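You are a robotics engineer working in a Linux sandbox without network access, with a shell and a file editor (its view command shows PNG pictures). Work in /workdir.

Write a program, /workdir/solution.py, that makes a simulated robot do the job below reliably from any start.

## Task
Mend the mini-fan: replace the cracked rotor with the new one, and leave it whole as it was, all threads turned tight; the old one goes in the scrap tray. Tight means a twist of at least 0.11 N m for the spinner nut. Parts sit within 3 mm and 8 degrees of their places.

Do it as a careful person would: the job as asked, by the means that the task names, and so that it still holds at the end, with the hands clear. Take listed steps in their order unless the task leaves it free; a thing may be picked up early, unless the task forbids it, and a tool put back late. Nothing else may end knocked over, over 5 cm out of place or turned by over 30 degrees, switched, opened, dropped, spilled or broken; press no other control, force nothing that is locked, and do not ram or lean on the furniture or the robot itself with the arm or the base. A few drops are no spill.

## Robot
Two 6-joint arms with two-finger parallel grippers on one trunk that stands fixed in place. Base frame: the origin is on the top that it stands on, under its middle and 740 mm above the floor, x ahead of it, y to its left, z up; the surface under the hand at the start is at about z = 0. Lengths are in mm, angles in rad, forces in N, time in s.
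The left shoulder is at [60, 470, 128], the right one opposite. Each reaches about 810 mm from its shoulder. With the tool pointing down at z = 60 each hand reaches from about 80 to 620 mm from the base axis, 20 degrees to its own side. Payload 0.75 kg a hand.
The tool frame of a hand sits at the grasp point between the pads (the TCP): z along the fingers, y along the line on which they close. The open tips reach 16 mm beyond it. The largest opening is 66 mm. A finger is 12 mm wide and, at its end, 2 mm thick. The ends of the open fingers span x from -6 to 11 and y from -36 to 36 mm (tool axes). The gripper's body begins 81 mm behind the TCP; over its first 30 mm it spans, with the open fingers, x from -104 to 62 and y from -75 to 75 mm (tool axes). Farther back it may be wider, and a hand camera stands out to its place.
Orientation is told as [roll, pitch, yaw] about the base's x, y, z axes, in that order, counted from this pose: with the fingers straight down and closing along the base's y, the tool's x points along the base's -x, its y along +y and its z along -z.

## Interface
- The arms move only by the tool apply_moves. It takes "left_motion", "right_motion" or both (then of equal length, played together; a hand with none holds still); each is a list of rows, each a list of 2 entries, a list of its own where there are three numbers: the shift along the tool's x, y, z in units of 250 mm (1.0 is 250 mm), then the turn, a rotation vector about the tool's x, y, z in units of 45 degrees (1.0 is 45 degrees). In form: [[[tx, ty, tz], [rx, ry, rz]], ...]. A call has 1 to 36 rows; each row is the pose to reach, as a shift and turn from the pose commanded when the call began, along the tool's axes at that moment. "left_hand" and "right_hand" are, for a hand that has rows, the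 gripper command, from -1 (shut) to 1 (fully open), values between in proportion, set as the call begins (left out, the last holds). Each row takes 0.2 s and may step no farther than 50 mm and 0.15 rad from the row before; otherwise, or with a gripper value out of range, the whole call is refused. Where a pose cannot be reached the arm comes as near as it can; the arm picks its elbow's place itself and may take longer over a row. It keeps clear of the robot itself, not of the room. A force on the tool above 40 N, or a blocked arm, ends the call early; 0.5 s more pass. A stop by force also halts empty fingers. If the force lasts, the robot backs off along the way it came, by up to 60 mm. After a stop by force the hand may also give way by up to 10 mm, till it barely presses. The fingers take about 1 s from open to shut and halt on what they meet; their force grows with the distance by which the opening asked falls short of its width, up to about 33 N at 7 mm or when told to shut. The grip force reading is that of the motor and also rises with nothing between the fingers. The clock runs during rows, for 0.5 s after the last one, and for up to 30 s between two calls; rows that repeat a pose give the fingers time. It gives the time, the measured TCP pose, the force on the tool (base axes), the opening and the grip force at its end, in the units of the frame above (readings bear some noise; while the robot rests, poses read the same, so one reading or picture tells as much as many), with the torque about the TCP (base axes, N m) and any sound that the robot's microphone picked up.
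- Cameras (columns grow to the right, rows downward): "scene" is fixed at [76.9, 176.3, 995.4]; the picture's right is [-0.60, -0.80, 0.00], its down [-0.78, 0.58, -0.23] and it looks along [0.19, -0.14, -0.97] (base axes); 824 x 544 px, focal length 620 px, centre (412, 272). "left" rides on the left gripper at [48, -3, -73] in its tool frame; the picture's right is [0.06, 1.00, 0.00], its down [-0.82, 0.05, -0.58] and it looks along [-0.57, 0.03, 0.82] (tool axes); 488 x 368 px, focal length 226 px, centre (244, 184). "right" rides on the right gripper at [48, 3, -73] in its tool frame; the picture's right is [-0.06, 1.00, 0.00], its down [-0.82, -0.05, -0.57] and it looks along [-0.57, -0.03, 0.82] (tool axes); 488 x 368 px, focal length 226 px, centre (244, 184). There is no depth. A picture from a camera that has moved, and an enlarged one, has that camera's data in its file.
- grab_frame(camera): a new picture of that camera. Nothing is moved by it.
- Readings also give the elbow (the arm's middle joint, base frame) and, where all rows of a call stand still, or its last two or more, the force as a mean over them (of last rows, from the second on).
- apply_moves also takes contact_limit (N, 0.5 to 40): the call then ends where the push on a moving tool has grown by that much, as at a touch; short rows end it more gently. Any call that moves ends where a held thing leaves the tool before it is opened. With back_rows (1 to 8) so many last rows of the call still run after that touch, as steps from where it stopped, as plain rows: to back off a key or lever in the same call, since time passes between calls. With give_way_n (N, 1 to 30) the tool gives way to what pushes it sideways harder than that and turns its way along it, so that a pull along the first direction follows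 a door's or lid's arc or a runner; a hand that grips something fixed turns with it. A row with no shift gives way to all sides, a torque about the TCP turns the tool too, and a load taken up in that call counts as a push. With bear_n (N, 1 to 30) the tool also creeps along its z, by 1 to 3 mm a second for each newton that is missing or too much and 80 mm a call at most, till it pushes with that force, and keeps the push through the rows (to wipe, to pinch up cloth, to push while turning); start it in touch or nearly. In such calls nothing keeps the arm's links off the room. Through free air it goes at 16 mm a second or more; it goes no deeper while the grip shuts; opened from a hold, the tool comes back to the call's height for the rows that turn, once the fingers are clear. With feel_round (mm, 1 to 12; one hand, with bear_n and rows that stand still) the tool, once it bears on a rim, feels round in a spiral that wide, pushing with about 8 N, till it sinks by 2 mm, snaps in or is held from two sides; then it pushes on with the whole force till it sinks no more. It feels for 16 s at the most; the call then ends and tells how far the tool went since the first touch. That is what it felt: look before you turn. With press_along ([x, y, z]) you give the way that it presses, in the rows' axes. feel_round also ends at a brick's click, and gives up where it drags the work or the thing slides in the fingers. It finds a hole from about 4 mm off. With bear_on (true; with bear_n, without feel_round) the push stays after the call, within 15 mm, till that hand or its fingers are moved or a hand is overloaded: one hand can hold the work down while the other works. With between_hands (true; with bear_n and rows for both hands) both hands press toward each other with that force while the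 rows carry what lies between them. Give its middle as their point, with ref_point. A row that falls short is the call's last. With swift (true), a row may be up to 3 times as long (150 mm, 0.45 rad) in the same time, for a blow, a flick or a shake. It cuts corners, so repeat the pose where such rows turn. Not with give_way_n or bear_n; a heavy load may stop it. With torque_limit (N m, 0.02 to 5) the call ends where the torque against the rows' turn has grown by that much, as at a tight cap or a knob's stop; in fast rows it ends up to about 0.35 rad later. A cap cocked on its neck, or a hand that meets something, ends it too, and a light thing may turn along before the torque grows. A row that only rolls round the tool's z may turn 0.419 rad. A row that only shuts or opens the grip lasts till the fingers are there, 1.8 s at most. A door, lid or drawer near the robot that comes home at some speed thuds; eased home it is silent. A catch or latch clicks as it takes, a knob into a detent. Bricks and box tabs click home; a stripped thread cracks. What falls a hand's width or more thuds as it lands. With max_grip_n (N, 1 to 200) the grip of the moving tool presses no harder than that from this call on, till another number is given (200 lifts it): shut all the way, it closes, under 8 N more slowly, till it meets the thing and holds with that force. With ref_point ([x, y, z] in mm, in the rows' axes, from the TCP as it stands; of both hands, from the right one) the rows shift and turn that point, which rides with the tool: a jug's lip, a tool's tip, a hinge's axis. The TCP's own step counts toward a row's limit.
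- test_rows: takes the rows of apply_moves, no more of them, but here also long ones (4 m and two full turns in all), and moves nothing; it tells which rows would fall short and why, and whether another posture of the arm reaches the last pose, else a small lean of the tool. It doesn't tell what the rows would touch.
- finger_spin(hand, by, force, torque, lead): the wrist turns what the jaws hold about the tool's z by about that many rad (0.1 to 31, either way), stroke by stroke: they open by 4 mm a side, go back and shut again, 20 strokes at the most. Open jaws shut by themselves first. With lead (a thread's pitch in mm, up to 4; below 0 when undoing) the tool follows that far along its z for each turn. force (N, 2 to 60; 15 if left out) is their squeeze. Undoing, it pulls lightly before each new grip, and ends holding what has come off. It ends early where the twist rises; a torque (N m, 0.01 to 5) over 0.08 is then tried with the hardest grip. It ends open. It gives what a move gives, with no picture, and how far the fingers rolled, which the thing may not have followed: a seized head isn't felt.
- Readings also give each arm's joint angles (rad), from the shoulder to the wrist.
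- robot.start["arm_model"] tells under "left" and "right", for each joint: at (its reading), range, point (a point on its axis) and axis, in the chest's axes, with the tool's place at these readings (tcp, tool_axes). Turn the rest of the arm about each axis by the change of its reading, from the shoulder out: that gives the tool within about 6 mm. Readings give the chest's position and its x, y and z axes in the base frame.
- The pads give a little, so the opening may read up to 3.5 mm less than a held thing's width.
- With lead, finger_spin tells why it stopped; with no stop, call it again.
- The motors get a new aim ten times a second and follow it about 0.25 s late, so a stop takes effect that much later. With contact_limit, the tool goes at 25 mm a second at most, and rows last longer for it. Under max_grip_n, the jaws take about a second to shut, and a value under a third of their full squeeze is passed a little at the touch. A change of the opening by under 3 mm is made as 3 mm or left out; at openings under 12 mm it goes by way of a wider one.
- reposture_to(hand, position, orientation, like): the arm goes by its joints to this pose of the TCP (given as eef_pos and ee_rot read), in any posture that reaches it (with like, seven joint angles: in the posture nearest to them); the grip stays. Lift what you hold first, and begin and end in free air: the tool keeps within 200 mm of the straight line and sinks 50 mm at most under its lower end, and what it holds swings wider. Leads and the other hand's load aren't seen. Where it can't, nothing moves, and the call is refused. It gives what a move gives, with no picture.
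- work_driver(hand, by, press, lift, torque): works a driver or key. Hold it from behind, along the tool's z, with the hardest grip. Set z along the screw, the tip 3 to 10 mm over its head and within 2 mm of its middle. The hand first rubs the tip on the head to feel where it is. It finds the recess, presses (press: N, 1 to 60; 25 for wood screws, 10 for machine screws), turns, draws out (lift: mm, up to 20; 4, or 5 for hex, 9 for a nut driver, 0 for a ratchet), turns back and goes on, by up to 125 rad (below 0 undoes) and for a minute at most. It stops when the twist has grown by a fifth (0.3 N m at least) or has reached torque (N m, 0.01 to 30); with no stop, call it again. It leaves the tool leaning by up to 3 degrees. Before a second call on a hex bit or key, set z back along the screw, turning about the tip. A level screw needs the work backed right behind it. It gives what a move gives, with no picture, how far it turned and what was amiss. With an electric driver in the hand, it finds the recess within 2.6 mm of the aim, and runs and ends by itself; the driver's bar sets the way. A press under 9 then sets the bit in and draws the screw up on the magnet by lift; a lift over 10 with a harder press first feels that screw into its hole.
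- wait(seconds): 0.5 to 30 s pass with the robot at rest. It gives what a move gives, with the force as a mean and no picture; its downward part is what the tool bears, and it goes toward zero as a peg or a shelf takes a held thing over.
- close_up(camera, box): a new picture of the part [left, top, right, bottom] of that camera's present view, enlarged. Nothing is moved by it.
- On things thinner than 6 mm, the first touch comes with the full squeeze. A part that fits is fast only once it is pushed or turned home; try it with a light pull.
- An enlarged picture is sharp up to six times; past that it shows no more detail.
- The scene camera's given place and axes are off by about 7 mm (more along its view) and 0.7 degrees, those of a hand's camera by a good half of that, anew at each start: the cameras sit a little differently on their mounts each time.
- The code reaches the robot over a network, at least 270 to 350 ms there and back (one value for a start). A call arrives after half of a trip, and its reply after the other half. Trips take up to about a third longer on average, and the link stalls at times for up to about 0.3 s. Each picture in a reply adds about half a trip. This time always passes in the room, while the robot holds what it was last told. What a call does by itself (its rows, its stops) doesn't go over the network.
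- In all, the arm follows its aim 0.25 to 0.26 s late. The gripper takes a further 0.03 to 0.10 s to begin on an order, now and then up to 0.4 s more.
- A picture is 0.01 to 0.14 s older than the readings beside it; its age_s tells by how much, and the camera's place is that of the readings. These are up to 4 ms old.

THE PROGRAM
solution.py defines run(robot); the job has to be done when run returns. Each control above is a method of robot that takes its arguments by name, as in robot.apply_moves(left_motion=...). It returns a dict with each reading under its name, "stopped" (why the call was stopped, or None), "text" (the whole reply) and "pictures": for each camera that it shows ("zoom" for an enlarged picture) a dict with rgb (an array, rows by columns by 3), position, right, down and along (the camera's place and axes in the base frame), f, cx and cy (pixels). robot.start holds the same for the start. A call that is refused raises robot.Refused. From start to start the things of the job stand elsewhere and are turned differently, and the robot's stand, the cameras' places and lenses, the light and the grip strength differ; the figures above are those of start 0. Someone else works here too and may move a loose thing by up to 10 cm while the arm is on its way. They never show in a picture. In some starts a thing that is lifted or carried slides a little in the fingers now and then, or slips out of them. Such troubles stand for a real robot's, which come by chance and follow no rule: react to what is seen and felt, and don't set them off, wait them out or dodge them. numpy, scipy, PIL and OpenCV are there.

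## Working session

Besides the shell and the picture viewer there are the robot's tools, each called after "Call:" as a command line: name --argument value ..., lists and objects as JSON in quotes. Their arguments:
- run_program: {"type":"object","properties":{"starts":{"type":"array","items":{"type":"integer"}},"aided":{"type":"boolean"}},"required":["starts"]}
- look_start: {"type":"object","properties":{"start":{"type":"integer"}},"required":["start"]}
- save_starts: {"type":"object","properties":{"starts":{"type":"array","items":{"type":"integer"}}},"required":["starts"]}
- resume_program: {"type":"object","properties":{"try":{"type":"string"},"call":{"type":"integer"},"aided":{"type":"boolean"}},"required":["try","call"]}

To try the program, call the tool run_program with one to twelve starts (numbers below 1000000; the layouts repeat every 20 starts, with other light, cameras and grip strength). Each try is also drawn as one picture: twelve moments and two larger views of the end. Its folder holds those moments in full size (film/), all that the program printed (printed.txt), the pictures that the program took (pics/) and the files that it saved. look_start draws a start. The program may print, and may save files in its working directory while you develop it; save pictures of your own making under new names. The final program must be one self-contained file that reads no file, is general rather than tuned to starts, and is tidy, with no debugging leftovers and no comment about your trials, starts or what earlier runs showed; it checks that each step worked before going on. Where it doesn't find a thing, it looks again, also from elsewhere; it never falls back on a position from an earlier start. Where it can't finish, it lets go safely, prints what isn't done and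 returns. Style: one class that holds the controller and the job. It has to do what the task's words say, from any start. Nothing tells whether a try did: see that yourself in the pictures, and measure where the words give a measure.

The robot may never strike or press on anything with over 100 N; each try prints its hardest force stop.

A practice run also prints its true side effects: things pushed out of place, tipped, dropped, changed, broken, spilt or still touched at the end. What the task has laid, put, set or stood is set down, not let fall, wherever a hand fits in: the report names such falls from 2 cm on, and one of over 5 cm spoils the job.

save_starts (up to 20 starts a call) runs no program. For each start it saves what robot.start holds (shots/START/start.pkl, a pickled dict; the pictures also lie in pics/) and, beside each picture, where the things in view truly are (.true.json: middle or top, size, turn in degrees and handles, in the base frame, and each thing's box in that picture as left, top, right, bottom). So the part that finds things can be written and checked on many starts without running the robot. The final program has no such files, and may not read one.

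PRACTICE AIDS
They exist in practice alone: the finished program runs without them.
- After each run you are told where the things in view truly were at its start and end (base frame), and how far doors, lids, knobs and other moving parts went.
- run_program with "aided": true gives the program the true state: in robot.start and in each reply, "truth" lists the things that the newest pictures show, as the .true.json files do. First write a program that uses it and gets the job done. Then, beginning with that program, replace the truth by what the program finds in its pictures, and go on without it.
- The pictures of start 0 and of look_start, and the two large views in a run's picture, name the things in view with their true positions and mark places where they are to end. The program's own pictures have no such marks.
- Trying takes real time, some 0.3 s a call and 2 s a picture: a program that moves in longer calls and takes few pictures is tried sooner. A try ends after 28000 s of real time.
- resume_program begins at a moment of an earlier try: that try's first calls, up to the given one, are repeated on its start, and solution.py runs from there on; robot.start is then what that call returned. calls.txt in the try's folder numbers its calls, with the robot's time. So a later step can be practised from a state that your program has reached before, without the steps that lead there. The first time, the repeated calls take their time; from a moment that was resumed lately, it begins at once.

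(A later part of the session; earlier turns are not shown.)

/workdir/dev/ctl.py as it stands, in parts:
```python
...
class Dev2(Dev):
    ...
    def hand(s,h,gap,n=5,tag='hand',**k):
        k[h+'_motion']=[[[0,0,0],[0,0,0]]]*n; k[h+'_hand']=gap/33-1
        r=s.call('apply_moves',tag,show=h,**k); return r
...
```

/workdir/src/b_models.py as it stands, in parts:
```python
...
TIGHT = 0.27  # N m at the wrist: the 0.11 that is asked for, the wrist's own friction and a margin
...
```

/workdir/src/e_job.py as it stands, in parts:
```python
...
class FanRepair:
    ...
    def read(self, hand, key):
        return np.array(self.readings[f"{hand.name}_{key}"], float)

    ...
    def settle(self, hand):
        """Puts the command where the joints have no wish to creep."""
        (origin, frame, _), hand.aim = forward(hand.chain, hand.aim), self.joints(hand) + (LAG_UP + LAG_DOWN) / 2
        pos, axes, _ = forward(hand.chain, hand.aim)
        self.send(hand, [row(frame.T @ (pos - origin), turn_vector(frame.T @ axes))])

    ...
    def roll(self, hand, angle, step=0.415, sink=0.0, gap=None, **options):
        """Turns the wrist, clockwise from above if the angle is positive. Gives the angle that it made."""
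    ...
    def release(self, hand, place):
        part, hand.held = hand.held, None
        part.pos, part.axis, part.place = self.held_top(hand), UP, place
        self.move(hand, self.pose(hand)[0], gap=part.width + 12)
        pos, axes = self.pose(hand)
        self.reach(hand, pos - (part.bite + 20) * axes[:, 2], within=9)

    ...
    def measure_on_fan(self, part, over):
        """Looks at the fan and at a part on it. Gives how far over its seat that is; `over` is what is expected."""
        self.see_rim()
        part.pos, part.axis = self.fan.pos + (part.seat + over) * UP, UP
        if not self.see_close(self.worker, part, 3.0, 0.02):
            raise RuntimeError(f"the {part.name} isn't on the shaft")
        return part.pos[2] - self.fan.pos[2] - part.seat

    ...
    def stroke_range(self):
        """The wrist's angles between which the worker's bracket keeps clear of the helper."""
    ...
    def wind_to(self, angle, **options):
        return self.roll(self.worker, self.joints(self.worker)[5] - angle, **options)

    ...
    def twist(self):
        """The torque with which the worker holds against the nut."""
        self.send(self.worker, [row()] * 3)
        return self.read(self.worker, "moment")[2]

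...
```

```bash
cd /workdir && sed -n '481,$p' src/e_job.py
```

```text
    def over_shaft(self, part, over=0.0):
        top = max(part.seat + over, SHAFT_TIP)
        self.travel(self.worker, self.fan.pos + (top + TIPS + 12) * UP, upright(), 9, part.width + 14)
        return self.measure_on_fan(part, over)

    def stroke_range(self):
        """The wrist's angles between which the worker's bracket keeps clear of the helper."""
        hand = self.worker
        x_axis = self.pose(hand)[1][:, 0]
        ahead = self.joints(hand)[5] - np.arctan2(-x_axis[1], -x_axis[0])
        ahead = (ahead + np.pi) % (2 * np.pi) - np.pi
        low, high = sorted((ahead - 0.5 * hand.side, ahead + 2.6 * hand.side))
        return max(low, hand.chain.limits[5, 0] + 0.08), min(high, hand.chain.limits[5, 1] - 0.08)

    def wind_to(self, angle, **options):
        return self.roll(self.worker, self.joints(self.worker)[5] - angle, **options)

    def wind_back(self, way):
        """Lets the nut go and turns the wrist back for a stroke: `way` is 1 for tightening and -1 for undoing."""
        self.worker.held = None
        self.wind_to(self.stroke_range()[way > 0], gap=self.nut.width + 9)

    def stroke(self, way, **options):
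        """Takes the nut afresh and turns it as far as the wrist goes. Gives the mm that it has gone along its thread."""
        self.wind_back(way)
        self.worker.held = self.nut
        return abs(self.wind_to(self.stroke_range()[way < 0], gap=0, **options)) * PITCH / (2 * np.pi)

    def face_nut(self, over, bite):
        """Measures the nut, and sets the open fingers round it for the next strokes."""
        hand, nut = self.worker, self.nut
        hand.held = None
        self.wind_to(np.mean(self.stroke_range()) - 0.8 * hand.side, gap=nut.width + 12)
        over = self.measure_on_fan(nut, over)
        self.straddle(hand, nut, bite)
        self.settle(hand)
        return over

    def line_up(self, entry):
        """Holds the part on the fan's axis, just over the height `entry` of its top at which it meets the fan."""
        hand = self.worker
        self.travel(hand, *self.tool_for(hand, self.fan.pos + (entry + 12) * UP, 0.0))
        self.see_in_hand(hand)
        self.see_rim()
        for clear in (5, 4, 3, 3):
            self.move(hand, *self.tool_for(hand, self.fan.pos + (entry + clear) * UP), pace=4)
            if length((self.held_top(hand) - self.fan.pos)[:2]) < 0.9:
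                break

    def held_height(self):
        return self.held_top(self.worker)[2] - self.fan.pos[2]

    def press_to(self, height, **options):
        """Lowers the held part along the fan's axis toward that height of its top. Gives the height it gets to."""
        hand = self.worker
        self.move(hand, *self.tool_for(hand, self.fan.pos + height * UP), pace=5, pressing=True, **options)
        return self.held_height()

    def enter_shaft(self, depth):
        """Gets the held part's hole over the shaft's tip, and `depth` down on it."""
        hand, part = self.worker, self.worker.held
        entry = SHAFT_TIP + part.height
        self.line_up(entry)
        if self.press_to(entry - depth) > entry - 2.5:
            self.send(hand, [row()] * 2, bear_n=8, feel_round=4)
            hand.aim = self.joints(hand) + np.where(forward(hand.chain, hand.aim)[2][2] < 0, LAG_UP, LAG_DOWN)
        if self.held_height() > entry - 2.5:
            raise RuntimeError(f"the {part.name} didn't go on to the shaft")

    # ------------------------------------------------------------ taking the fan apart

    def remove_guard(self):
        hand, guard = self.worker, self.guard
        if guard.place == "fan":
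            self.find(hand, guard)
            self.grasp(hand, guard)
            pos = self.pose(hand)[0]
            for lift in (6, 11, 16, 21):
                self.move(hand, pos + lift * UP, pace=4)
                if "pop" in str(self.readings.get("heard")):
                    break
            self.ease_hold()
            self.see_rim()
            self.see_in_hand(hand)
            if self.held_height() < guard.seat + 2.5:
                raise RuntimeError("the guard didn't come off")
            guard.place = "hand"
        self.park(hand, guard)

    def remove_nut(self):
        hand, nut = self.worker, self.nut
        if nut.place == "fan":
            over = self.over_shaft(nut, nut.over)
            for goal in (THREAD / 2, THREAD + 0.6):
                if over > goal - 0.4 and goal < THREAD:
                    continue
                nut.over = over = self.face_nut(over, 9)
                while over < goal:
                    over += self.stroke(-1, step=0.2) if over < 0.3 else self.stroke(-1, torque_limit=0.25)
                    nut.over = min(over, THREAD)
                    if self.readings["stopped"]:
                        break
            nut.pos = self.fan.pos + (nut.seat + nut.over) * UP
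            self.shut_on(hand, nut)
            pos = self.pose(hand)[0]
            self.move(hand, pos + 6 * UP, pace=4)
            if self.measure_on_fan(nut, nut.over + 5) < THREAD + 2:
                self.move(hand, pos, pace=4)
                raise RuntimeError("the nut is still on its thread")
            nut.place = "hand"
            self.reach(hand, pos + 22 * UP, pace=8, within=6)
            self.wind_to(np.mean(self.stroke_range()) - 0.8 * hand.side)
        self.park(hand, nut)

    def lift_off(self, part):
        hand = self.worker
        if part.place == "fan":
            self.over_shaft(part)
            self.grasp(hand, part)
            self.reach(hand, self.pose(hand)[0] + (SHAFT_TIP - part.seat + part.height + 14) * UP, pace=10, within=6)
            part.place = "hand"

    def remove_collar(self):
        self.lift_off(self.collar)
        self.park(self.worker, self.collar)

    def remove_old_rotor(self):
        self.lift_off(self.old)
        if self.worker is self.right:
            self.scrap_old_rotor()
        else:
            self.park(self.left, self.old, self.right)

    def pass_new_rotor(self):
        """Brings the new rotor to where the right hand reaches it."""
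        if self.worker is self.right:
            self.rest(self.right)
            self.park(self.left, self.new, self.right)
            self.rest(self.left)

    def see_tray(self, view):
        found = search_colour(view, "red", TRAY_HALF, self.tray, 140, True)
        if found and found[0][0] > 0.3:
            self.tray = found[0][1]
            return True
        return False

    def scrap_old_rotor(self):
        hand, rotor = self.right, self.old
        if rotor.place == "tray":
            return
        self.take(hand, rotor)
        self.travel(hand, at_height(self.tray, 130), upright())
        if not self.see_tray(self.look(hand)) and not self.see_tray(self.look_at_scene()):
            raise RuntimeError("the scrap tray isn't in sight")
        if not -12 < self.touch_down(hand, at_height(self.tray, TRAY_FLOOR)) < 10:
            raise RuntimeError("the cracked rotor didn't come down on the tray's floor")
        self.release(hand, "tray")

    # ------------------------------------------------------------ putting it together

    def slide_on(self, part):
        hand = self.worker
        if part.place != "fan":
            self.take(hand, part)
            self.enter_shaft(7)
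            if self.held_height() > part.seat + 1:
                self.press_to(part.seat - 2)
            self.release(hand, "fan")
        if abs(self.over_shaft(part)) > 1.2:
            self.grasp(hand, part)
            self.press_to(part.seat - 4)
            self.release(hand, "fan")
            if abs(self.over_shaft(part)) > 1.2:
                raise RuntimeError(f"the {part.name} isn't seated")

    def fit_new_rotor(self):
        self.slide_on(self.new)

    def fit_collar(self):
        self.slide_on(self.collar)

    def fit_nut(self):
        """Starts the nut on its thread and runs it down."""
        hand, nut = self.worker, self.nut
        if nut.place != "fan":
            self.take(hand, nut)
            self.enter_shaft(SHAFT_TIP + nut.height - nut.seat - THREAD + 2.5)
            nut.place, nut.over = "fan", THREAD
            self.wind_to(self.stroke_range()[0], step=0.2, torque_limit=0.25)
            self.move(hand, self.pose(hand)[0])
        else:
            self.over_shaft(nut, nut.over)
        for _ in range(5):
            nut.over = self.face_nut(nut.over, 14)
            if nut.over < 0.7:
                return
            goal = max(nut.over - 1.0, 0.5) if nut.over > THREAD - 0.7 else 0.5
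            while nut.over > goal:
                nut.over -= self.stroke(1, torque_limit=0.12)
                if self.readings["stopped"]:
                    break
        raise RuntimeError("the nut doesn't run down its thread")

    def twist(self):
        """The torque with which the worker holds against the nut."""
        self.send(self.worker, [row()] * 3)
        return self.read(self.worker, "moment")[2]

    def tighten_nut(self):
        hand, nut = self.worker, self.nut
        if self.pose(hand)[0][2] > nut.pos[2] + TIPS - 8:
            self.face_nut(self.over_shaft(nut), 14)
        for _ in range(4):
            self.stroke(1, step=0.12, torque_limit=0.13)
            if self.readings["stopped"]:
                break
        self.wind_back(1)
        self.shut_on(hand, nut)
        for _ in range(24):
            self.roll(hand, 0.04)
            if self.read(hand, "moment")[2] > TIGHT and self.twist() > TIGHT:
                break
        twist = self.twist()
        self.settle(hand)
        self.release(hand, "fan")
        self.wind_to(np.mean(self.stroke_range()) - 0.8 * hand.side)
        if twist < 0.8 * TIGHT or self.measure_on_fan(nut, 0) > 0.8:
            raise RuntimeError("the nut isn't tight")

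    def fit_guard(self):
        hand, guard = self.worker, self.guard
        if guard.place == "fan":
            self.find(hand, guard)
            self.grasp(hand, guard)
        else:
            self.take(hand, guard)
            self.line_up(guard.height)
        for force in (14, 22, 30):
            self.press_to(guard.seat - force, contact_limit=force)
            if "click" in str(self.readings.get("heard")):
                break
        self.release(hand, "fan")
        rim = self.fan.pos.copy()
        if not self.see_close(hand, guard) or guard.pos[2] - rim[2] > guard.seat + 1.2:
            raise RuntimeError("the guard isn't home")

    def clear_hands(self):
        self.rest(self.worker)
        if self.fan.steadied:
            self.let_fan_go()
        self.rest(self.right)

    # ------------------------------------------------------------ the job

    def steps(self):
        return [self.survey, self.pass_new_rotor, self.steady_fan, self.remove_guard, self.remove_nut,
                self.remove_collar, self.remove_old_rotor, self.fit_new_rotor, self.fit_collar, self.fit_nut,
                self.tighten_nut, self.fit_guard, self.clear_hands, self.scrap_old_rotor, self.clear_hands]

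    def run(self):
        for step in self.steps():
            step()


def run(robot):
    FanRepair(robot).run()
```

```bash
cd /workdir && cat dev/build.py dev/wrap.py dev/p.sh; ls dev runs; nproc; free -g
```

```text
"""build.py final | build.py [--resume RUN STATE] [--first S] [--last S] [--extra FILE] [--truth]"""
import sys,glob,base64,pickle,argparse
src=''.join(open(f).read() for f in sorted(glob.glob('/workdir/src/*.py')))
if sys.argv[1:]==['final']: open('/workdir/solution.py','w').write(src); sys.exit()
ap=argparse.ArgumentParser(); ap.add_argument('--resume',nargs=2); ap.add_argument('--first'); ap.add_argument('--last'); ap.add_argument('--extra'); ap.add_argument('--truth',action='store_true'); a=ap.parse_args()
st=None
if a.resume:
    raw=open(glob.glob(f'/workdir/runs/{a.resume[0]}*/state_{a.resume[1]}.pkl')[0],'rb').read(); st=base64.b64encode(raw).decode(); print('resume at call',pickle.loads(raw)['n'])
    a.first=a.first or a.resume[1]
t=src+open('/workdir/dev/wrap.py').read()+(open(a.extra).read() if a.extra else '')+f'\nFIRST={a.first!r}; LAST={a.last!r}; TRUTH={a.truth}\nSTATE={st!r}\n'
open('/workdir/solution.py','w').write(t); compile(t,'s','exec')

# ================= development wrapper =================
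import pickle, base64, sys, traceback, time
np.set_printoptions(precision=1, suppress=True, linewidth=250)
_S = Bag(n=0, fits=[], view=None, log=[], pics=0, job=None)
_fit, _make_view, _Fan = fit, make_view, FanRepair

def _who(k=2):
    f = sys._getframe(k); names = []
    while f and len(names) < 3:
        n = f.f_code.co_name
        if n not in ('call', 'send', 'run', '_dev', 'look', 'attempt', '<listcomp>') and not n.startswith('_'): names.append(n)
        if n == 'run': break
        f = f.f_back
    return '<'.join(names)

def make_view(picture, *a):
    v = _make_view(picture, *a); v.n = _S.n; v.raw = picture['rgb']; _S.views[_S.n] = v; return v
_S.views = {}

def fit(views, model, pos, axes, spread, lean):
    F = _fit(views, model, pos, axes, spread, lean); v = views[0]
    name = next((k for k, m in globals().items() if m is model), 'fingers')
    tool = f' tool={v.tool_axes.T @ (F.pos - v.tool)} lean={np.degrees((v.tool_axes.T @ F.axis)[:2])}' if hasattr(v, 'tool') else ''
    print(f'     fit#{v.n} {name} s={F.score:.2f}/{F.count} pos={F.pos} d={F.pos - pos} ax={np.degrees(F.axis[:2])}{tool}')
    _S.fits.append(dict(n=v.n, name=name, pos=F.pos, axis=F.axis, score=F.score, prior=(np.array(pos), axes, spread, lean)))
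    return F

def _truth(r):
    t = r.get('truth'); t = t['things'] if isinstance(t, dict) else t
    return {x['name']: x for x in t or [] if 'centre' in x}

class FanRepair(_Fan):
    def call(self, control, **k):
        _S.n += 1
        r = _Fan.call(self, control, **k)
        _S.log.append((_S.n, control, k, {a: b for a, b in r.items() if a != 'pictures'}))
        if control in ('grab_frame', 'close_up'):
            T = _truth(r)
            if T and TRUTH: print('     truth', ' '.join(f"{n.split()[-1] if 'rotor' not in n else n[:3]}{x['centre']}y{x['yaw']:.0f}t{x['tilt']}".replace('.0', '').replace(' ', '') for n, x in T.items() if n.split()[-1] in ('rotor', 'nut', 'collar', 'guard', 'mini-fan')))
            return r
        h = 'left' if 'left_motion' in k or k.get('hand') == 'left' else 'right' if control != 'wait' else self.worker.name
        std = ('stops so far', 't', 'text', 'pictures', 'truth', 'chest position', 'chest axes', 'stopped')
        extra = {a: b for a, b in r.items() if a not in std and not a.startswith(('left_', 'right_')) and not a.startswith('stopped in') and 'joints allow' not in a}
        opt = {a: b for a, b in k.items() if not a.endswith('_motion') and not a.endswith('_hand')}
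        f = sys._getframe(2); d = f" e={np.array(r[h + '_eef_pos']) - f.f_locals['pos']}" if f.f_code.co_name == 'move' else ''
        print(f"{_S.n:3d} {h[0]} {_who(1)} p={np.array(r[h + '_eef_pos'])}{d} q6={r[h + '_joint angles'][6]:.2f} F={np.array(r[h + '_ft_force'])} Mz={r[h + '_moment'][2]} gap={r[h + '_finger_gap']}", opt or '', (r['stopped'] or '')[:110], str(extra)[:260] if extra else '')
        return r

    def _state(self):
        return pickle.dumps(dict(n=_S.n, start=self._start, vars={a: b for a, b in vars(self).items() if a not in ('robot', '_start')}))

def _dev(robot):
    if STATE:
        st = pickle.loads(base64.b64decode(STATE)); job = FanRepair.__new__(FanRepair); vars(job).update(st['vars'])
        robot.start = dict(st['start']); job.robot = robot; _S.n = st['n']
        robot.start['pictures'] = {c: dict(p, rgb=np.zeros(p['rgb'] + (3,), np.uint8)) for c, p in st['start']['pictures'].items()}
        job._start = st['start']
        job.guard.model, job.guard.coarse, job.nut.model, job.nut.coarse, job.collar.model, job.collar.coarse = GUARD, GUARD_COARSE, NUT, NUT, COLLAR, COLLAR
        job.old.model = job.old.coarse = job.new.model = job.new.coarse = HUB
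        for p in job.parts: vars(p).setdefault("over", 0.0)
    else:
        job = FanRepair(robot)
        job._start = dict(pictures={c: dict(p, rgb=p['rgb'].shape[:2]) for c, p in robot.start['pictures'].items()})
    all_steps = job.steps(); names = [s.__name__ for s in all_steps]
    chosen = all_steps[names.index(FIRST) if FIRST in names else len(names) if FIRST else 0:names.index(LAST) + 1 if LAST else None]
    def wrap(step):
        seen = []
        def _go():
            print(f'==== {step.__name__} from call {_S.n} t={job.readings["t"]}')
            if not seen: open(f'state_{step.__name__}.pkl', 'wb').write(job._state())
            seen.append(1)
            try: return step()
            except RuntimeError as e: print('!!!! ', e, '@', ' '.join(f'{f.name}:{f.lineno}' for f in traceback.extract_tb(e.__traceback__)[1:])); raise
        _go.__name__ = step.__name__; _go.__doc__ = step.__doc__
        return _go
    FanRepair.steps = lambda self: [wrap(s) for s in chosen]
    try:
        job.run()
        open('state_end.pkl', 'wb').write(job._state())
        if 'extra' in globals(): extra(job)
    except Exception: traceback.print_exc(file=sys.stdout)
    finally:
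        V = {n: dict({a: b for a, b in vars(v).items() if a not in ('rgb', 'whole', 'raw', 'free')}, raw=cv2.imencode('.png', v.raw)[1], free=cv2.imencode('.png', v.free)[1]) for n, v in _S.views.items()}
        pickle.dump(dict(views=V, fits=_S.fits, log=_S.log), open('dbg.pkl', 'wb'))
        print('calls', _S.n, 't', job.readings['t'])

def run(robot): _dev(robot)
#!/bin/bash
# p.sh [run] : printed log without fits
d=$(ls -d /workdir/runs/${1:-}* | tail -1); date; echo $d
sed -E 's/truth .*(nut\[[^ ]*) .*(mini-fan[^ ]*)/\1 \2/' $d/printed.txt | grep -v 'fit#' | sed -E 's/the force on the tool changed by as much as was asked.*//; s/ \((left|right) hand\)//' | cut -c1-${2:-200}
dev:
a1.py
a2.py
a3.py
a4.py
a5.py
b1.py
b2.py
b3.py
b4.py
b5.py
b6.py
b7.py
b8.py
base.py
build.py
ctl.py
e1.py
e10.py
e11.py
e12.py
e13.py
e2.py
e3.py
e4.py
e5.py
e6.py
e7.py
e8.py
e9.py
fit.py
kin.py
lib.py
mk.sh
p.sh
sh.py
sh2.py
show.py
src_017
vis.py
wrap.py
x1.py
x2.py
x3.py
x4.py
x5.py

runs:
002_start16
003_start3
004_start3
005_start3
006_start3
007_start3
008_start3
009_start3
010_start3
011_start3
012_start3
013_start3
014_start3
015_start3
016_start0
016_start1
016_start11
016_start16
016_start18
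016_start19
016_start2
016_start4
016_start5
016_start6
016_start7
016_start9
017_start0
018_start0
019_start0
020_start0
021_start0
022_start0
023_start0
024_start0
025_start0
2
               total        used        free      shared  buff/cache   available
Mem:               3           0           3           0           0           3
Swap:              0           0           0
```

```bash
cd /workdir && dev/p.sh 025 220 | tail -60; ls runs/025_start0; tail -5 runs/025_start0/calls.txt
```

```text
296 l roll<wind_to<wind_back p=[357.   90.5 115.3] q6=2.96 F=[ 0.1  0.1 -0.7] Mz=0.03 gap=38.8   
297 l roll<wind_to<stroke p=[356.6  90.5 115.5] q6=0.44 F=[-0.5  1.3  1.1] Mz=0.05 gap=28.9 {'torque_limit': 0.12}  
298 l roll<wind_to<wind_back p=[356.7  90.5 115.5] q6=2.95 F=[ 1.2 -0.6 -0.2] Mz=-0.04 gap=38.8   
299 l roll<wind_to<stroke p=[356.6  90.7 115.4] q6=0.44 F=[-2.2  2.5  1.2] Mz=0.03 gap=28.9 {'torque_limit': 0.12}  
300 l roll<wind_to<wind_back p=[356.6  90.7 115.8] q6=2.95 F=[ 1.9 -1.8  0. ] Mz=-0.02 gap=38.8   
301 l roll<wind_to<stroke p=[356.6  90.9 115.9] q6=0.44 F=[ 0.4  3.5 -0.8] Mz=0.02 gap=28.9 {'torque_limit': 0.12}  
302 l roll<wind_to<wind_back p=[356.4  90.5 116.5] q6=2.95 F=[-0.9  0.1  0.2] Mz=-0.02 gap=38.8   
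303 l roll<wind_to<stroke p=[356.5  90.5 116.4] q6=0.44 F=[ 0.6 -0.2 -0.3] Mz=0.02 gap=28.9 {'torque_limit': 0.12}  
304 l roll<wind_to<wind_back p=[356.8  90.3 116.6] q6=2.95 F=[ 1.3 -2.7  1.1] Mz=0.0 gap=38.8   
305 l roll<wind_to<stroke p=[356.4  90.5 116.6] q6=0.43 F=[-1.2  1.3 -0.7] Mz=0.03 gap=28.9 {'torque_limit': 0.12}  
306 l roll<wind_to<wind_back p=[356.6  90.1 116.7] q6=2.94 F=[ 0.7 -1.7  0.8] Mz=0.0 gap=39.0   
307 l roll<wind_to<stroke p=[356.4  90.5 116.7] q6=0.45 F=[-1.7  2.6 -0.2] Mz=0.01 gap=28.9 {'torque_limit': 0.12}  
308 l roll<wind_to<wind_back p=[357.   90.2 116.9] q6=2.95 F=[ 2.7 -2.   1.1] Mz=0.0 gap=39.0   
309 l roll<wind_to<stroke p=[356.5  90.7 116.7] q6=0.44 F=[0.  0.7 0.6] Mz=0.04 gap=28.9 {'torque_limit': 0.12}  
310 l roll<wind_to<wind_back p=[356.7  90.2 116.6] q6=2.95 F=[ 1.4 -1.   1.2] Mz=0.0 gap=39.0   
311 l roll<wind_to<stroke p=[356.7  90.5 116.5] q6=0.44 F=[-0.3  0.7  1. ] Mz=0.04 gap=28.9 {'torque_limit': 0.12}  
312 l roll<wind_to<wind_back p=[356.2  90.7 116.8] q6=2.95 F=[-0.3  1.  -1. ] Mz=0.01 gap=39.0   
313 l roll<wind_to<stroke p=[356.4  90.5 116.7] q6=0.43 F=[ 1.1 -0.1 -1. ] Mz=0.03 gap=28.9 {'torque_limit': 0.12}  
314 l roll<wind_to<wind_back p=[357.   89.9 116.4] q6=2.96 F=[ 2.3 -1.8 -0.2] Mz=0.03 gap=39.0   
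315 l roll<wind_to<stroke p=[356.1  90.7 116.6] q6=0.43 F=[-0.6  0.8 -0.4] Mz=0.04 gap=28.9 {'torque_limit': 0.12}  
316 l roll<wind_to<wind_back p=[356.2  90.5 116.8] q6=2.96 F=[0.2 0.1 0.2] Mz=-0.02 gap=39.0   
317 l roll<wind_to<stroke p=[356.6  90.5 116.3] q6=0.44 F=[ 1.5 -0.9  0.7] Mz=0.01 gap=28.9 {'torque_limit': 0.12}  
318 l roll<wind_to<face_nut p=[356.8  90.3 116.3] q6=0.87 F=[-1.   1.4 -1.2] Mz=0.03 gap=42.0   
     nut[355,89,105]y-48t0 mini-fan[355,89,57]y-90t0
     nut[355,89,105]y-48t0 mini-fan[355,89,57]y-90t0
321 l move<straddle<face_nut p=[357.5  90.1 113.4] e=[ 1.  -0.3  2.6] q6=0.92 F=[ 0.3 -0.4  2.2] Mz=-0.04 gap=42.0   
322 l move<straddle<face_nut p=[357.8  89.6 111.9] e=[ 1.3 -0.8  1.1] q6=0.92 F=[ 0.3 -1.3  1.8] Mz=0.02 gap=42.0   
323 l move<straddle<face_nut p=[357.2  90.2 109.8] e=[ 0.7 -0.2 -1. ] q6=0.92 F=[ 0.1 -1.9  2.8] Mz=0.02 gap=42.0   
324 l settle<face_nut<fit_nut p=[356.8  90.6 109.7] q6=0.92 F=[-2.3  2.7  0. ] Mz=-0.04 gap=42.0   
==== tighten_nut from call 324 t=574.8
325 l roll<wind_to<wind_back p=[357.1  90.2 110. ] q6=2.97 F=[-0.9  1.2 -0.3] Mz=-0.03 gap=39.0   
326 l roll<wind_to<stroke p=[356.1  89.9 110.5] q6=1.26 F=[-1.7  0.9  0.1] Mz=-0.14 gap=28.1 {'torque_limit': 0.13} stopped in row 17: the torque grew by the amount asked; the commanded pose is now the measured one 
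327 l roll<wind_to<wind_back p=[356.4  89.9 110.3] q6=2.97 F=[ 0.5 -0.1  0.5] Mz=0.02 gap=39.1   
328 l set_gap<shut_on<tighten_nut p=[356.8  90.4 110.4] q6=2.98 F=[ 1.  -1.5  1.1] Mz=-0.06 gap=28.9   
329 l roll<tighten_nut p=[356.7  90.4 110.4] q6=2.96 F=[-1.5  1.8 -0.2] Mz=0.21 gap=28.9   
330 l roll<tighten_nut p=[356.7  90.4 110.4] q6=2.93 F=[ 1.2 -1.4  1.3] Mz=0.22 gap=28.9   
331 l roll<tighten_nut p=[356.7  90.4 110.3] q6=2.89 F=[ 1.1 -0.3  1.9] Mz=0.23 gap=28.9   
332 l roll<tighten_nut p=[356.7  90.4 110.4] q6=2.85 F=[-1.8  1.8 -0.3] Mz=0.23 gap=28.9   
333 l roll<tighten_nut p=[356.7  90.4 110.4] q6=2.81 F=[ 0.1 -0.5  0.8] Mz=0.32 gap=28.9   
334 l twist<tighten_nut p=[356.7  90.4 110.3] q6=2.81 F=[ 1.2 -1.2  1.8] Mz=0.29 gap=28.9   
335 l twist<tighten_nut p=[356.8  90.4 110.3] q6=2.80 F=[ 0.5 -1.3  0.3] Mz=0.21 gap=28.9   
336 l settle<tighten_nut p=[356.7  90.4 110.3] q6=2.80 F=[-0.9  0.6 -0.7] Mz=0.27 gap=28.9   
337 l move<release<tighten_nut p=[356.7  90.4 109.9] e=[ 0.   0.  -0.4] q6=2.79 F=[ 2.3 -3.1  0.8] Mz=0.0 gap=41.8   
338 l move<reach<release p=[356.   90.8 135.5] e=[-0.9  0.2 -3.9] q6=2.78 F=[ 0.4  0.5 -2.9] Mz=0.0 gap=41.8   
339 l roll<wind_to<tighten_nut p=[355.8  90.4 137.6] q6=0.90 F=[-0.7  0.8 -2.9] Mz=0.0 gap=41.8   
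!!!!  the nut isn't tight @ tighten_nut:1087
Traceback (most recent call last):
  File "solution.py", line 1204, in _dev
    job.run()
    ~~~~~~~^^
  File "solution.py", line 1121, in run
    step()
    ~~~~^^
  File "solution.py", line 1198, in _go
    try: return step()
                ~~~~^^
  File "solution.py", line 1087, in tighten_nut
    raise RuntimeError("the nut isn't tight")
RuntimeError: the nut isn't tight
calls 339 t 598.0
calls.txt
dbg.pkl
film
film.png
pics
printed.txt
solution.py
state_fit_nut.pkl
state_tighten_nut.pkl
335 592.3 s apply_moves
336 593.2 s apply_moves
337 594.6 s apply_moves
338 596.2 s apply_moves
339 598.0 s apply_moves
```

```bash
cd /workdir && python3 - <<'E'
import re
p='src/e_job.py'; s=open(p).read()
old=s[s.index("        for _ in range(24):\n            self.roll(hand, 0.04)"):s.index("    def fit_guard")]
new='''        tight = False
        for _ in range(24):
            self.roll(hand, 0.04)
            tight = self.read(hand, "moment")[2] > TIGHT and self.twist() > TIGHT
            if tight:
                break
        self.settle(hand)
        self.release(hand, "fan")
        self.wind_to(np.mean(self.stroke_range()) - 0.8 * hand.side)
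        if self.measure_on_fan(nut, 0) > 0.8 or not tight:
            raise RuntimeError("the nut isn't tight")

'''
s=s.replace(old,new); open(p,'w').write(s)
E
python3 dev/build.py --resume 025 tighten_nut --truth
```

```text
resume at call 324
```

Call:
resume_program --try "025_start0" --call 324 --aided true

```text
start 0: the program ran to its end; ended at 642 s after 45 calls; force stops 0; side effects: fan body is still touched; picture: runs/026_start0/film.png
truly, at the start (base frame, mm): new rotor middle [308.0, 278.0, 20.0], turned 173.0 degrees; brass collar middle [355.0, 90.0, 92.0], turned -90.0 degrees; spinner nut middle [355.0, 90.0, 104.0], turned -90.0 degrees; fan guard middle [355.0, 90.0, 110.0], turned -90.0 degrees; cracked rotor middle [358.0, 90.0, 76.0], turned -90.0 degrees; scrap tray top [355.0, -175.0, 12.0], turned -90.0 degrees; mini-fan middle [355.0, 90.0, 57.0], turned -90.0 degrees; scrap tray middle [355.0, -175.0, 22.0], turned -90.0 degrees; brown project board middle [355.0, 80.0, 11.0], turned -90.0 degrees; leaflet middle [615.0, 80.0, 133.0], turned -90.0 degrees
truly, at the end (base frame, mm): new rotor middle [354.0, 84.0, 76.0], turned 172.0 degrees; brass collar middle [355.0, 88.0, 92.0], turned -91.0 degrees; spinner nut middle [355.0, 88.0, 104.0], turned -157.0 degrees; fan guard middle [364.0, 87.0, 113.0], turned -88.0 degrees; cracked rotor middle [127.0, -32.0, 12.0], turned -93.0 degrees; scrap tray top [356.0, -174.0, 12.0], turned -90.0 degrees; mini-fan middle [355.0, 88.0, 57.0], turned -90.0 degrees; brown project board middle [356.0, 81.0, 11.0], turned -90.0 degrees; scrap tray middle [356.0, -174.0, 22.0], turned -90.0 degrees; leaflet middle [615.0, 80.0, 133.0], turned -90.0 degrees
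] Mz=-0.02 gap=38.6   
360 l move<reach<travel p=[358.   89.2 150.1] e=[ 0.2 -1.4 -1. ] q6=0.91 F=[ 2.2 -3.8 -0.2] Mz=-0.03 gap=38.6   
     truth new[354,85,76]y172t0 collar[355,89,92]y-91t0 nut[355,89,104]y-157t0 guard[355,87,126]y-90t0 cra[127,-32,12]y-93t0 mini-fan[355,89,57]y-90t0
     fit#361 GUARD s=0.81/317 pos=[356.2  89.  145. ] d=[-0.  -0.3  0.3] ax=[ 0.2 -0.4] tool=[ 1.6 -0.   4.7] lean=[0.3 0.1]
     truth new[354,85,76]y172t0 collar[355,89,92]y-91t0 nut[355,89,104]y-157t0 guard[355,87,126]y-90t0 cra[127,-32,12]y-93t0 mini-fan[355,89,57]y-90t0
     fit#362 RIM s=0.47/83 pos=[361.   92.7  88.2] d=[ 4.9  2.  -3.5] ax=[0.2 1.1] tool=[-3.5  3.2 61.7] lean=[0.3 1.6]
363 l move<line_up<fit_guard p=[362.9  93.3 140.3] e=[-0.1 -0.8 -0.1] q6=0.89 F=[ 3.7 -4.2  1. ] Mz=-0.04 gap=38.6   
364 l move<press_to<fit_guard p=[362.1  92.4 137.3] e=[-0.9 -1.7 20.3] q6=0.89 F=[-0.2 -1.   5.4] Mz=0.08 gap=38.6 {'contact_limit': 14} stopped in row 6 (left hand): the force on the tool changed by as much as was asked; the commanded pose now li 
365 l move<press_to<fit_guard p=[362.4  91.9 137.4] e=[-0.6 -2.2 28.4] q6=0.90 F=[ 1.5 -2.8  4.7] Mz=0.08 gap=39.0 {'contact_limit': 22} stopped in row 8 (left hand): the force on the tool changed by as much as was asked; the commanded pose now li 
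366 l move<press_to<fit_guard p=[363.6  90.9 138.1] e=[ 0.7 -3.3 37.1] q6=0.92 F=[ 1.9 -3.4  8.9] Mz=0.07 gap=39.1 {'contact_limit': 30} stopped in row 12 (left hand): the force on the tool changed by as much as was asked; the commanded pose now l 
367 l move<release<fit_guard p=[364.4  89.8 140.7] e=[ 0.8 -1.1  2.6] q6=0.94 F=[-2.5  3.  12.1] Mz=0.05 gap=52.8   
368 l move<reach<release p=[359.   96.9 166.2] e=[-1.   1.5 -3.1] q6=0.94 F=[-0.3  0.7 -2.3] Mz=0.01 gap=52.1   
     truth new[354,84,76]y172t0 collar[355,88,92]y-91t0 nut[355,88,104]y-157t0 guard[364,87,113]y-88t5 cra[127,-32,12]y-93t0 mini-fan[355,88,57]y-90t0
     fit#369 GUARD s=0.81/397 pos=[363.8  89.6 131.2] d=[ 1.5 -0.5 -1.7] ax=[-5.6 -1. ] tool=[ 1.   0.4 36.4] lean=[ -2.9 -12.6]
!!!!  the guard isn't home @ fit_guard:1105
Traceback (most recent call last):
  File "solution.py", line 1205, in _dev
    job.run()
    ~~~~~~~^^
  File "solution.py", line 1122, in run
    step()
    ~~~~^^
  File "solution.py", line 1199, in _go
    try: return step()
                ~~~~^^
  File "solution.py", line 1105, in fit_guard
    raise RuntimeError("the guard isn't home")
RuntimeError: the guard isn't home
calls 369 t 641.8
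```

```bash
cd /workdir && sed -n '/==== fit_guard/,$p' runs/026_start0/printed.txt | grep -v truth | cut -c1-220; cat dev/show.py; python3 dev/show.py 026 2 361-369
```

```text
==== fit_guard from call 350 t=607.3
351 l move<reach<travel p=[120.7 265.8 144.6] e=[3.3 3.  5.3] q6=1.28 F=[ 1.7 -3.5  0.5] Mz=0.01 gap=65.5   
352 l move<reach<travel p=[117.6 264.1 104.8] e=[ 0.2  1.3 -1.1] q6=1.31 F=[ 0.1 -0.1  1.9] Mz=-0.01 gap=65.5   
     fit#353 GUARD s=0.93/516 pos=[116.1 262.7  39. ] d=[ 0.1 -0.1 -0.9] ax=[-0.1 -0.1] tool=[ 1.5 -1.8 65.6] lean=[0.1 0.2]
354 l move<reach<travel p=[118.2 263.5  63.1] e=[0.7 0.8 0.1] q6=1.32 F=[ 0.8 -0.2  2.5] Mz=0.01 gap=55.7   
     fit#355 GUARD s=0.97/460 pos=[116.  263.   39.5] d=[-0.1  0.3  0.5] ax=[-0.2 -0.1] tool=[ 2.1 -0.5 23.2] lean=[-0.4  0.3]
356 l move<straddle<grasp p=[117.7 262.8  45.4] e=[ 0.2 -0.2 -0.6] q6=1.31 F=[-0.7 -0.9  2.1] Mz=-0.02 gap=55.7   
357 l set_gap<shut_on<grasp p=[117.7 262.9  44.9] q6=1.31 F=[ 0.2 -1.   9.5] Mz=0.04 gap=38.6   
358 l move<reach<travel p=[116.8 265.  172.4] e=[-0.9  2.1  0.6] q6=1.30 F=[-0.2 -0.2 -2.5] Mz=0.02 gap=38.6   
359 l move<reach<travel p=[357.3  89.6 165.2] e=[-0.5 -1.  -6.6] q6=0.91 F=[-4.5  5.9 -3.2] Mz=-0.02 gap=38.6   
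360 l move<reach<travel p=[358.   89.2 150.1] e=[ 0.2 -1.4 -1. ] q6=0.91 F=[ 2.2 -3.8 -0.2] Mz=-0.03 gap=38.6   
     fit#361 GUARD s=0.81/317 pos=[356.2  89.  145. ] d=[-0.  -0.3  0.3] ax=[ 0.2 -0.4] tool=[ 1.6 -0.   4.7] lean=[0.3 0.1]
     fit#362 RIM s=0.47/83 pos=[361.   92.7  88.2] d=[ 4.9  2.  -3.5] ax=[0.2 1.1] tool=[-3.5  3.2 61.7] lean=[0.3 1.6]
363 l move<line_up<fit_guard p=[362.9  93.3 140.3] e=[-0.1 -0.8 -0.1] q6=0.89 F=[ 3.7 -4.2  1. ] Mz=-0.04 gap=38.6   
364 l move<press_to<fit_guard p=[362.1  92.4 137.3] e=[-0.9 -1.7 20.3] q6=0.89 F=[-0.2 -1.   5.4] Mz=0.08 gap=38.6 {'contact_limit': 14} stopped in row 6 (left hand): the force on the tool changed by as much as was asked
365 l move<press_to<fit_guard p=[362.4  91.9 137.4] e=[-0.6 -2.2 28.4] q6=0.90 F=[ 1.5 -2.8  4.7] Mz=0.08 gap=39.0 {'contact_limit': 22} stopped in row 8 (left hand): the force on the tool changed by as much as was asked
366 l move<press_to<fit_guard p=[363.6  90.9 138.1] e=[ 0.7 -3.3 37.1] q6=0.92 F=[ 1.9 -3.4  8.9] Mz=0.07 gap=39.1 {'contact_limit': 30} stopped in row 12 (left hand): the force on the tool changed by as much as was aske
367 l move<release<fit_guard p=[364.4  89.8 140.7] e=[ 0.8 -1.1  2.6] q6=0.94 F=[-2.5  3.  12.1] Mz=0.05 gap=52.8   
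368 l move<reach<release p=[359.   96.9 166.2] e=[-1.   1.5 -3.1] q6=0.94 F=[-0.3  0.7 -2.3] Mz=0.01 gap=52.1   
     fit#369 GUARD s=0.81/397 pos=[363.8  89.6 131.2] d=[ 1.5 -0.5 -1.7] ax=[-5.6 -1. ] tool=[ 1.   0.4 36.4] lean=[ -2.9 -12.6]
!!!!  the guard isn't home @ fit_guard:1105
Traceback (most recent call last):
  File "solution.py", line 1205, in _dev
    job.run()
    ~~~~~~~^^
  File "solution.py", line 1122, in run
    step()
    ~~~~^^
  File "solution.py", line 1199, in _go
    try: return step()
                ~~~~^^
  File "solution.py", line 1105, in fit_guard
    raise RuntimeError("the guard isn't home")
RuntimeError: the guard isn't home
calls 369 t 641.8
exec(open('/workdir/dev/lib.py').read())
D=dbg(sys.argv[1]); k=float(sys.argv[2]); ims=[]; ns=[]
for a in sys.argv[3:]:
    lo,hi=(map(int,a.split('-')) if '-' in a else (int(a),int(a))); ns+=[n for n in D.views if lo<=n<=hi]
for n in ns:
    v=D.views[n]; F=[f for f in D.fits if f['n']==n and f['name']!='fingers']; kk=k*488/v.rgb.shape[1]
    if F: f=max(F,key=lambda f:f['score']); ims.append(draw(v,globals()[f['name']],f['pos'],f['axis'],kk,f"{n} {f['name']} {f['score']:.2f}"))
    else: ims.append(draw(v,k=kk,text=str(n)))
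sheet(ims,min(len(ims),int(1960/(488*k))))
```

View /tmp/v.png

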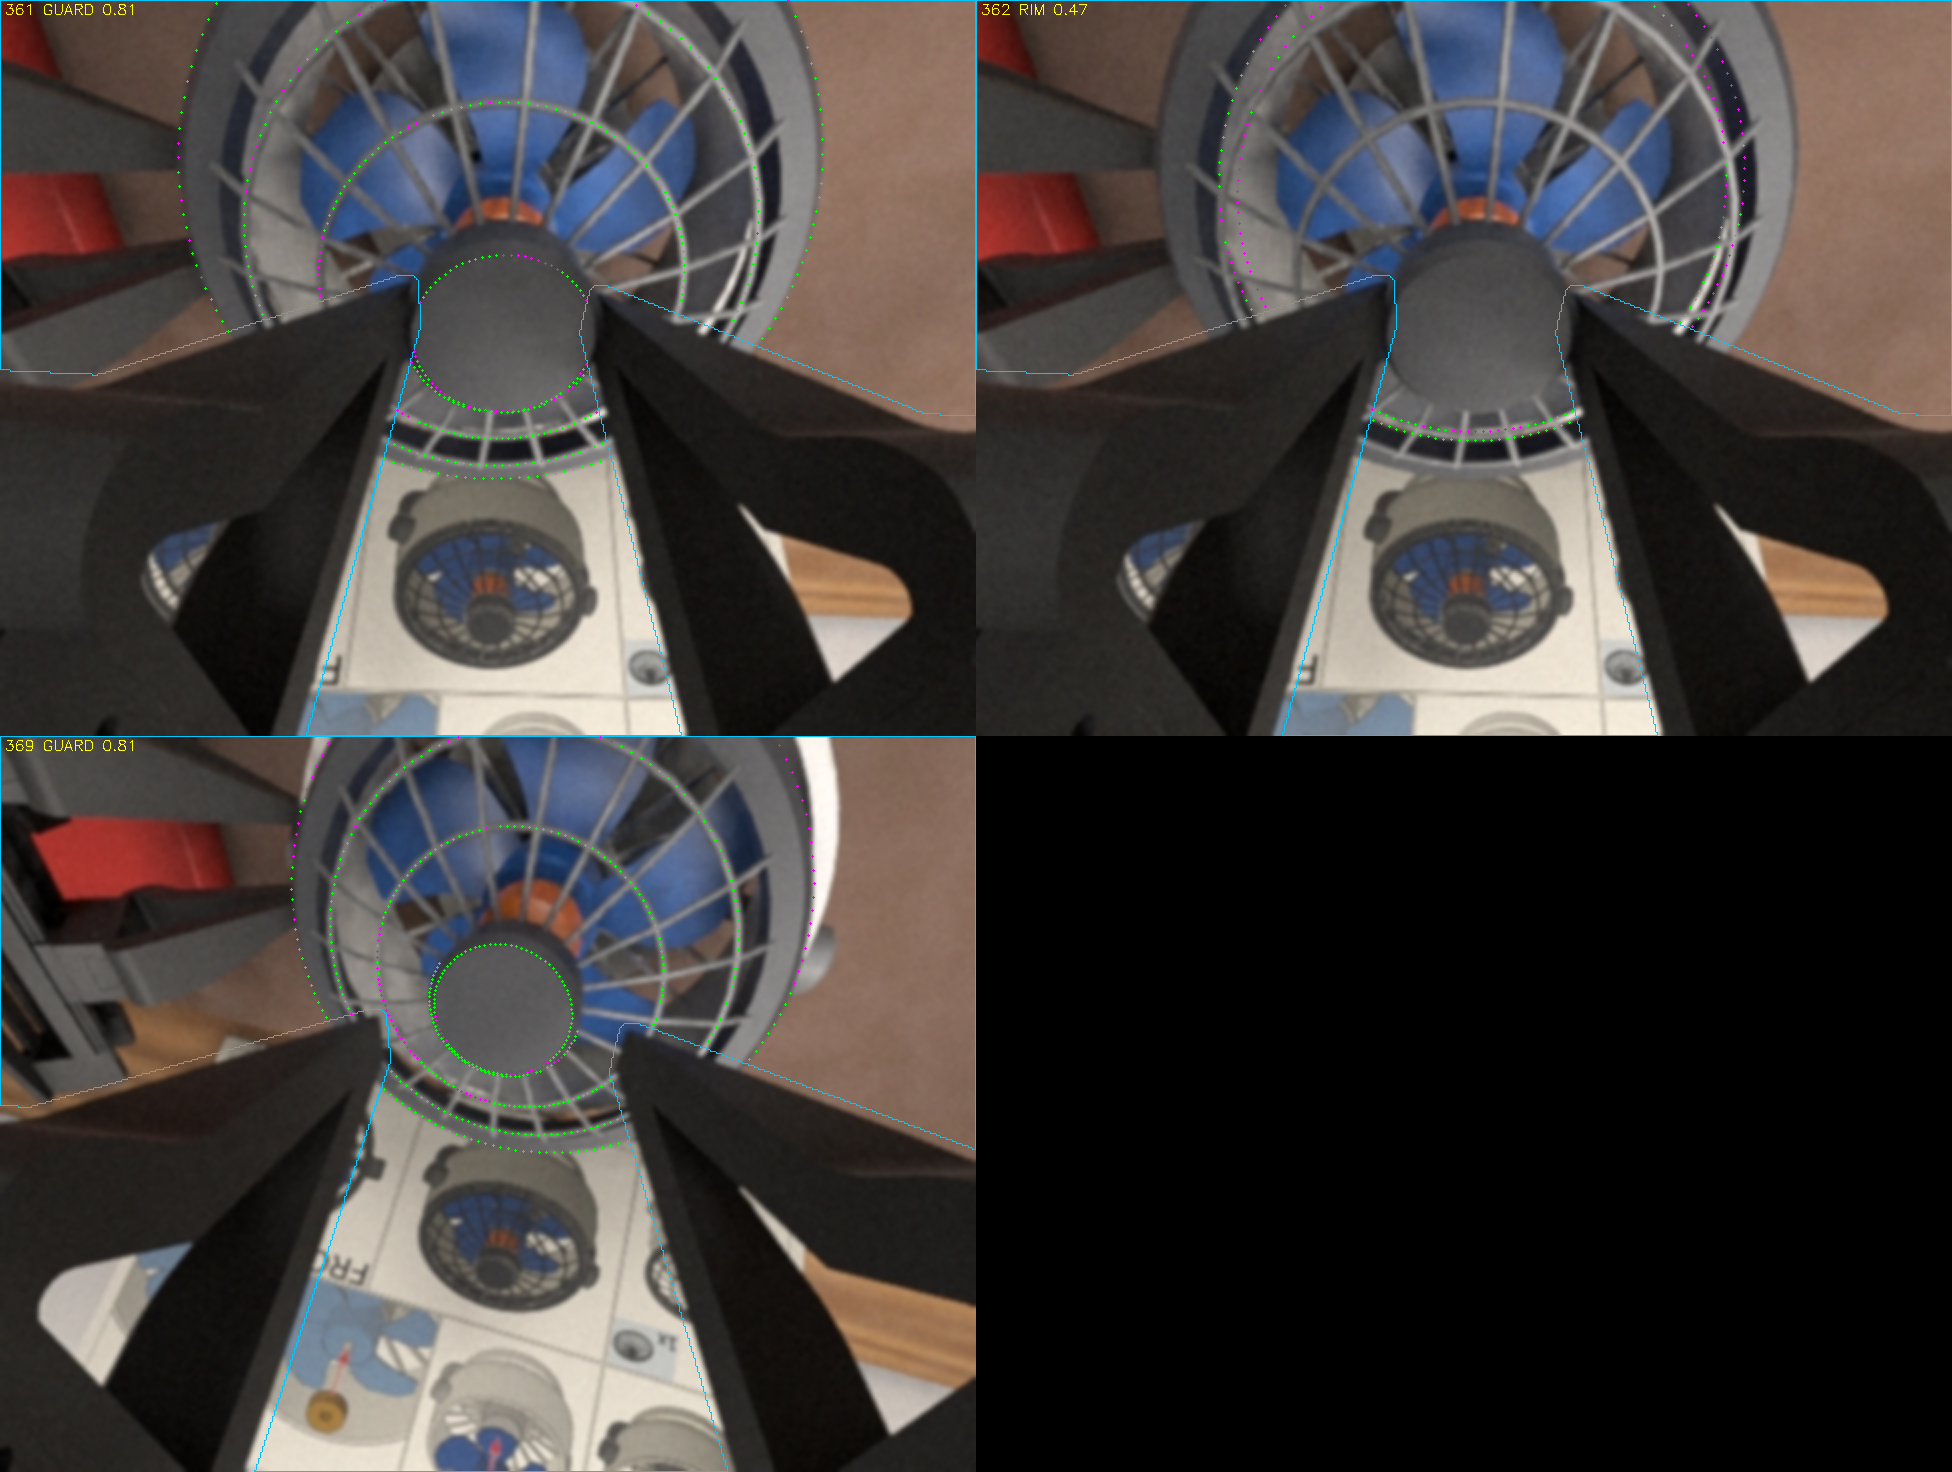

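```bash
cd /workdir && for d in runs/016_* runs/015* runs/017* runs/018* runs/026*; do echo $d $(stat -c %y $d/printed.txt | cut -c12-19) $(tail -1 $d/calls.txt); done; grep -n -A14 '==== remove_guard' runs/017_start0/printed.txt | grep -v truth | cut -c1-220 | head -30; grep -n 'pop' runs/*/printed.txt | cut -c1-260
```

```text
runs/016_start0 20:52:03 31 40.8 s close_up
runs/016_start1 20:52:02 31 43.4 s close_up
runs/016_start11 20:50:58 31 43.3 s close_up
runs/016_start16 20:50:58 31 41.8 s close_up
runs/016_start18 20:52:03 31 43.9 s close_up
runs/016_start19 20:50:58 31 41.0 s close_up
runs/016_start2 20:50:58 31 42.5 s close_up
runs/016_start4 20:51:25 31 44.8 s close_up
runs/016_start5 20:51:27 31 40.0 s close_up
runs/016_start6 20:52:00 31 42.5 s close_up
runs/016_start7 20:51:25 31 42.4 s close_up
runs/016_start9 20:51:25 31 42.1 s close_up
runs/015_start3 20:45:03 206 304.9 s close_up
runs/017_start0 21:26:21 187 340.9 s apply_moves
runs/018_start0 21:47:44 268 470.9 s close_up
runs/026_start0 22:45:42 369 642.0 s grab_frame
33:==== remove_guard from call 23 t=39.1
34- 24 l move<reach<travel p=[358.4  92.7 161.4] e=[ 0.4  0.7 -1.7] q6=0.92 F=[ 0.4  0.3 -2.5] Mz=0.0 gap=65.9   
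36-     fit#25 GUARD s=0.86/440 pos=[356.9  91.8 128.7] d=[ 0.4 -0.2 -0.4] ax=[0. 0.] tool=[ 1.6 -0.8 32.7] lean=[-0.   0.3]
37- 26 l move<reach<travel p=[359.   91.1 158.1] e=[ 0.6 -0.8  3.4] q6=0.90 F=[ 3.9 -3.7  1.5] Mz=0.0 gap=65.9   
38- 27 l move<reach<travel p=[358.1  91.3 154.1] e=[-0.3 -0.6 -0.6] q6=0.91 F=[-1.6  2.5  0.3] Mz=0.0 gap=65.9   
40-     fit#28 GUARD s=0.85/432 pos=[357.   92.1 128.9] d=[0.1 0.3 0.2] ax=[ 0. -0.] tool=[ 0.8  1.  25.1] lean=[-0.  -0.2]
41- 29 l set_gap<grasp<remove_guard p=[358.   91.4 153.6] q6=0.91 F=[-0.8 -0.1  0.3] Mz=0.0 gap=54.0   
42- 30 l move<reach<travel p=[358.6  90.9 150.1] e=[ 0.1 -1.2  0.2] q6=0.90 F=[ 1.1 -1.4  1.4] Mz=0.02 gap=54.0   
44-     fit#31 GUARD s=0.85/400 pos=[357.1  92.1 128.9] d=[ 0.2  0.  -0. ] ax=[-0.  0.] tool=[ 1.7  1.6 21. ] lean=[-0.2 -0.2]
45- 32 l move<grasp<remove_guard p=[359.5  92.9 137.9] e=[0.9 0.8 2.5] q6=0.90 F=[ 0.1 -0.9  2.9] Mz=0.02 gap=54.0   
46- 33 l move<grasp<remove_guard p=[358.2  92.  134.3] e=[-0.4 -0.1 -1.1] q6=0.90 F=[-1.8  1.7  0.2] Mz=-0.01 gap=54.0   
47- 34 l set_gap<grasp<remove_guard p=[357.7  92.3 134.1] q6=0.90 F=[-1.7  4.4  0.7] Mz=-0.06 gap=38.6   
runs/009_start3/printed.txt:8:nudge          t=31.9 p=[355.3, 38.7, 134.3] d=[-0.7  0.7  2.3] r=[0.002, 0.003, 0.0] F=[-1.5, -0.4, -2.9] M=[-0.14, -0.04, -0.01] gap=38.5 g=32.8  {'heard': 'pop'}
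```

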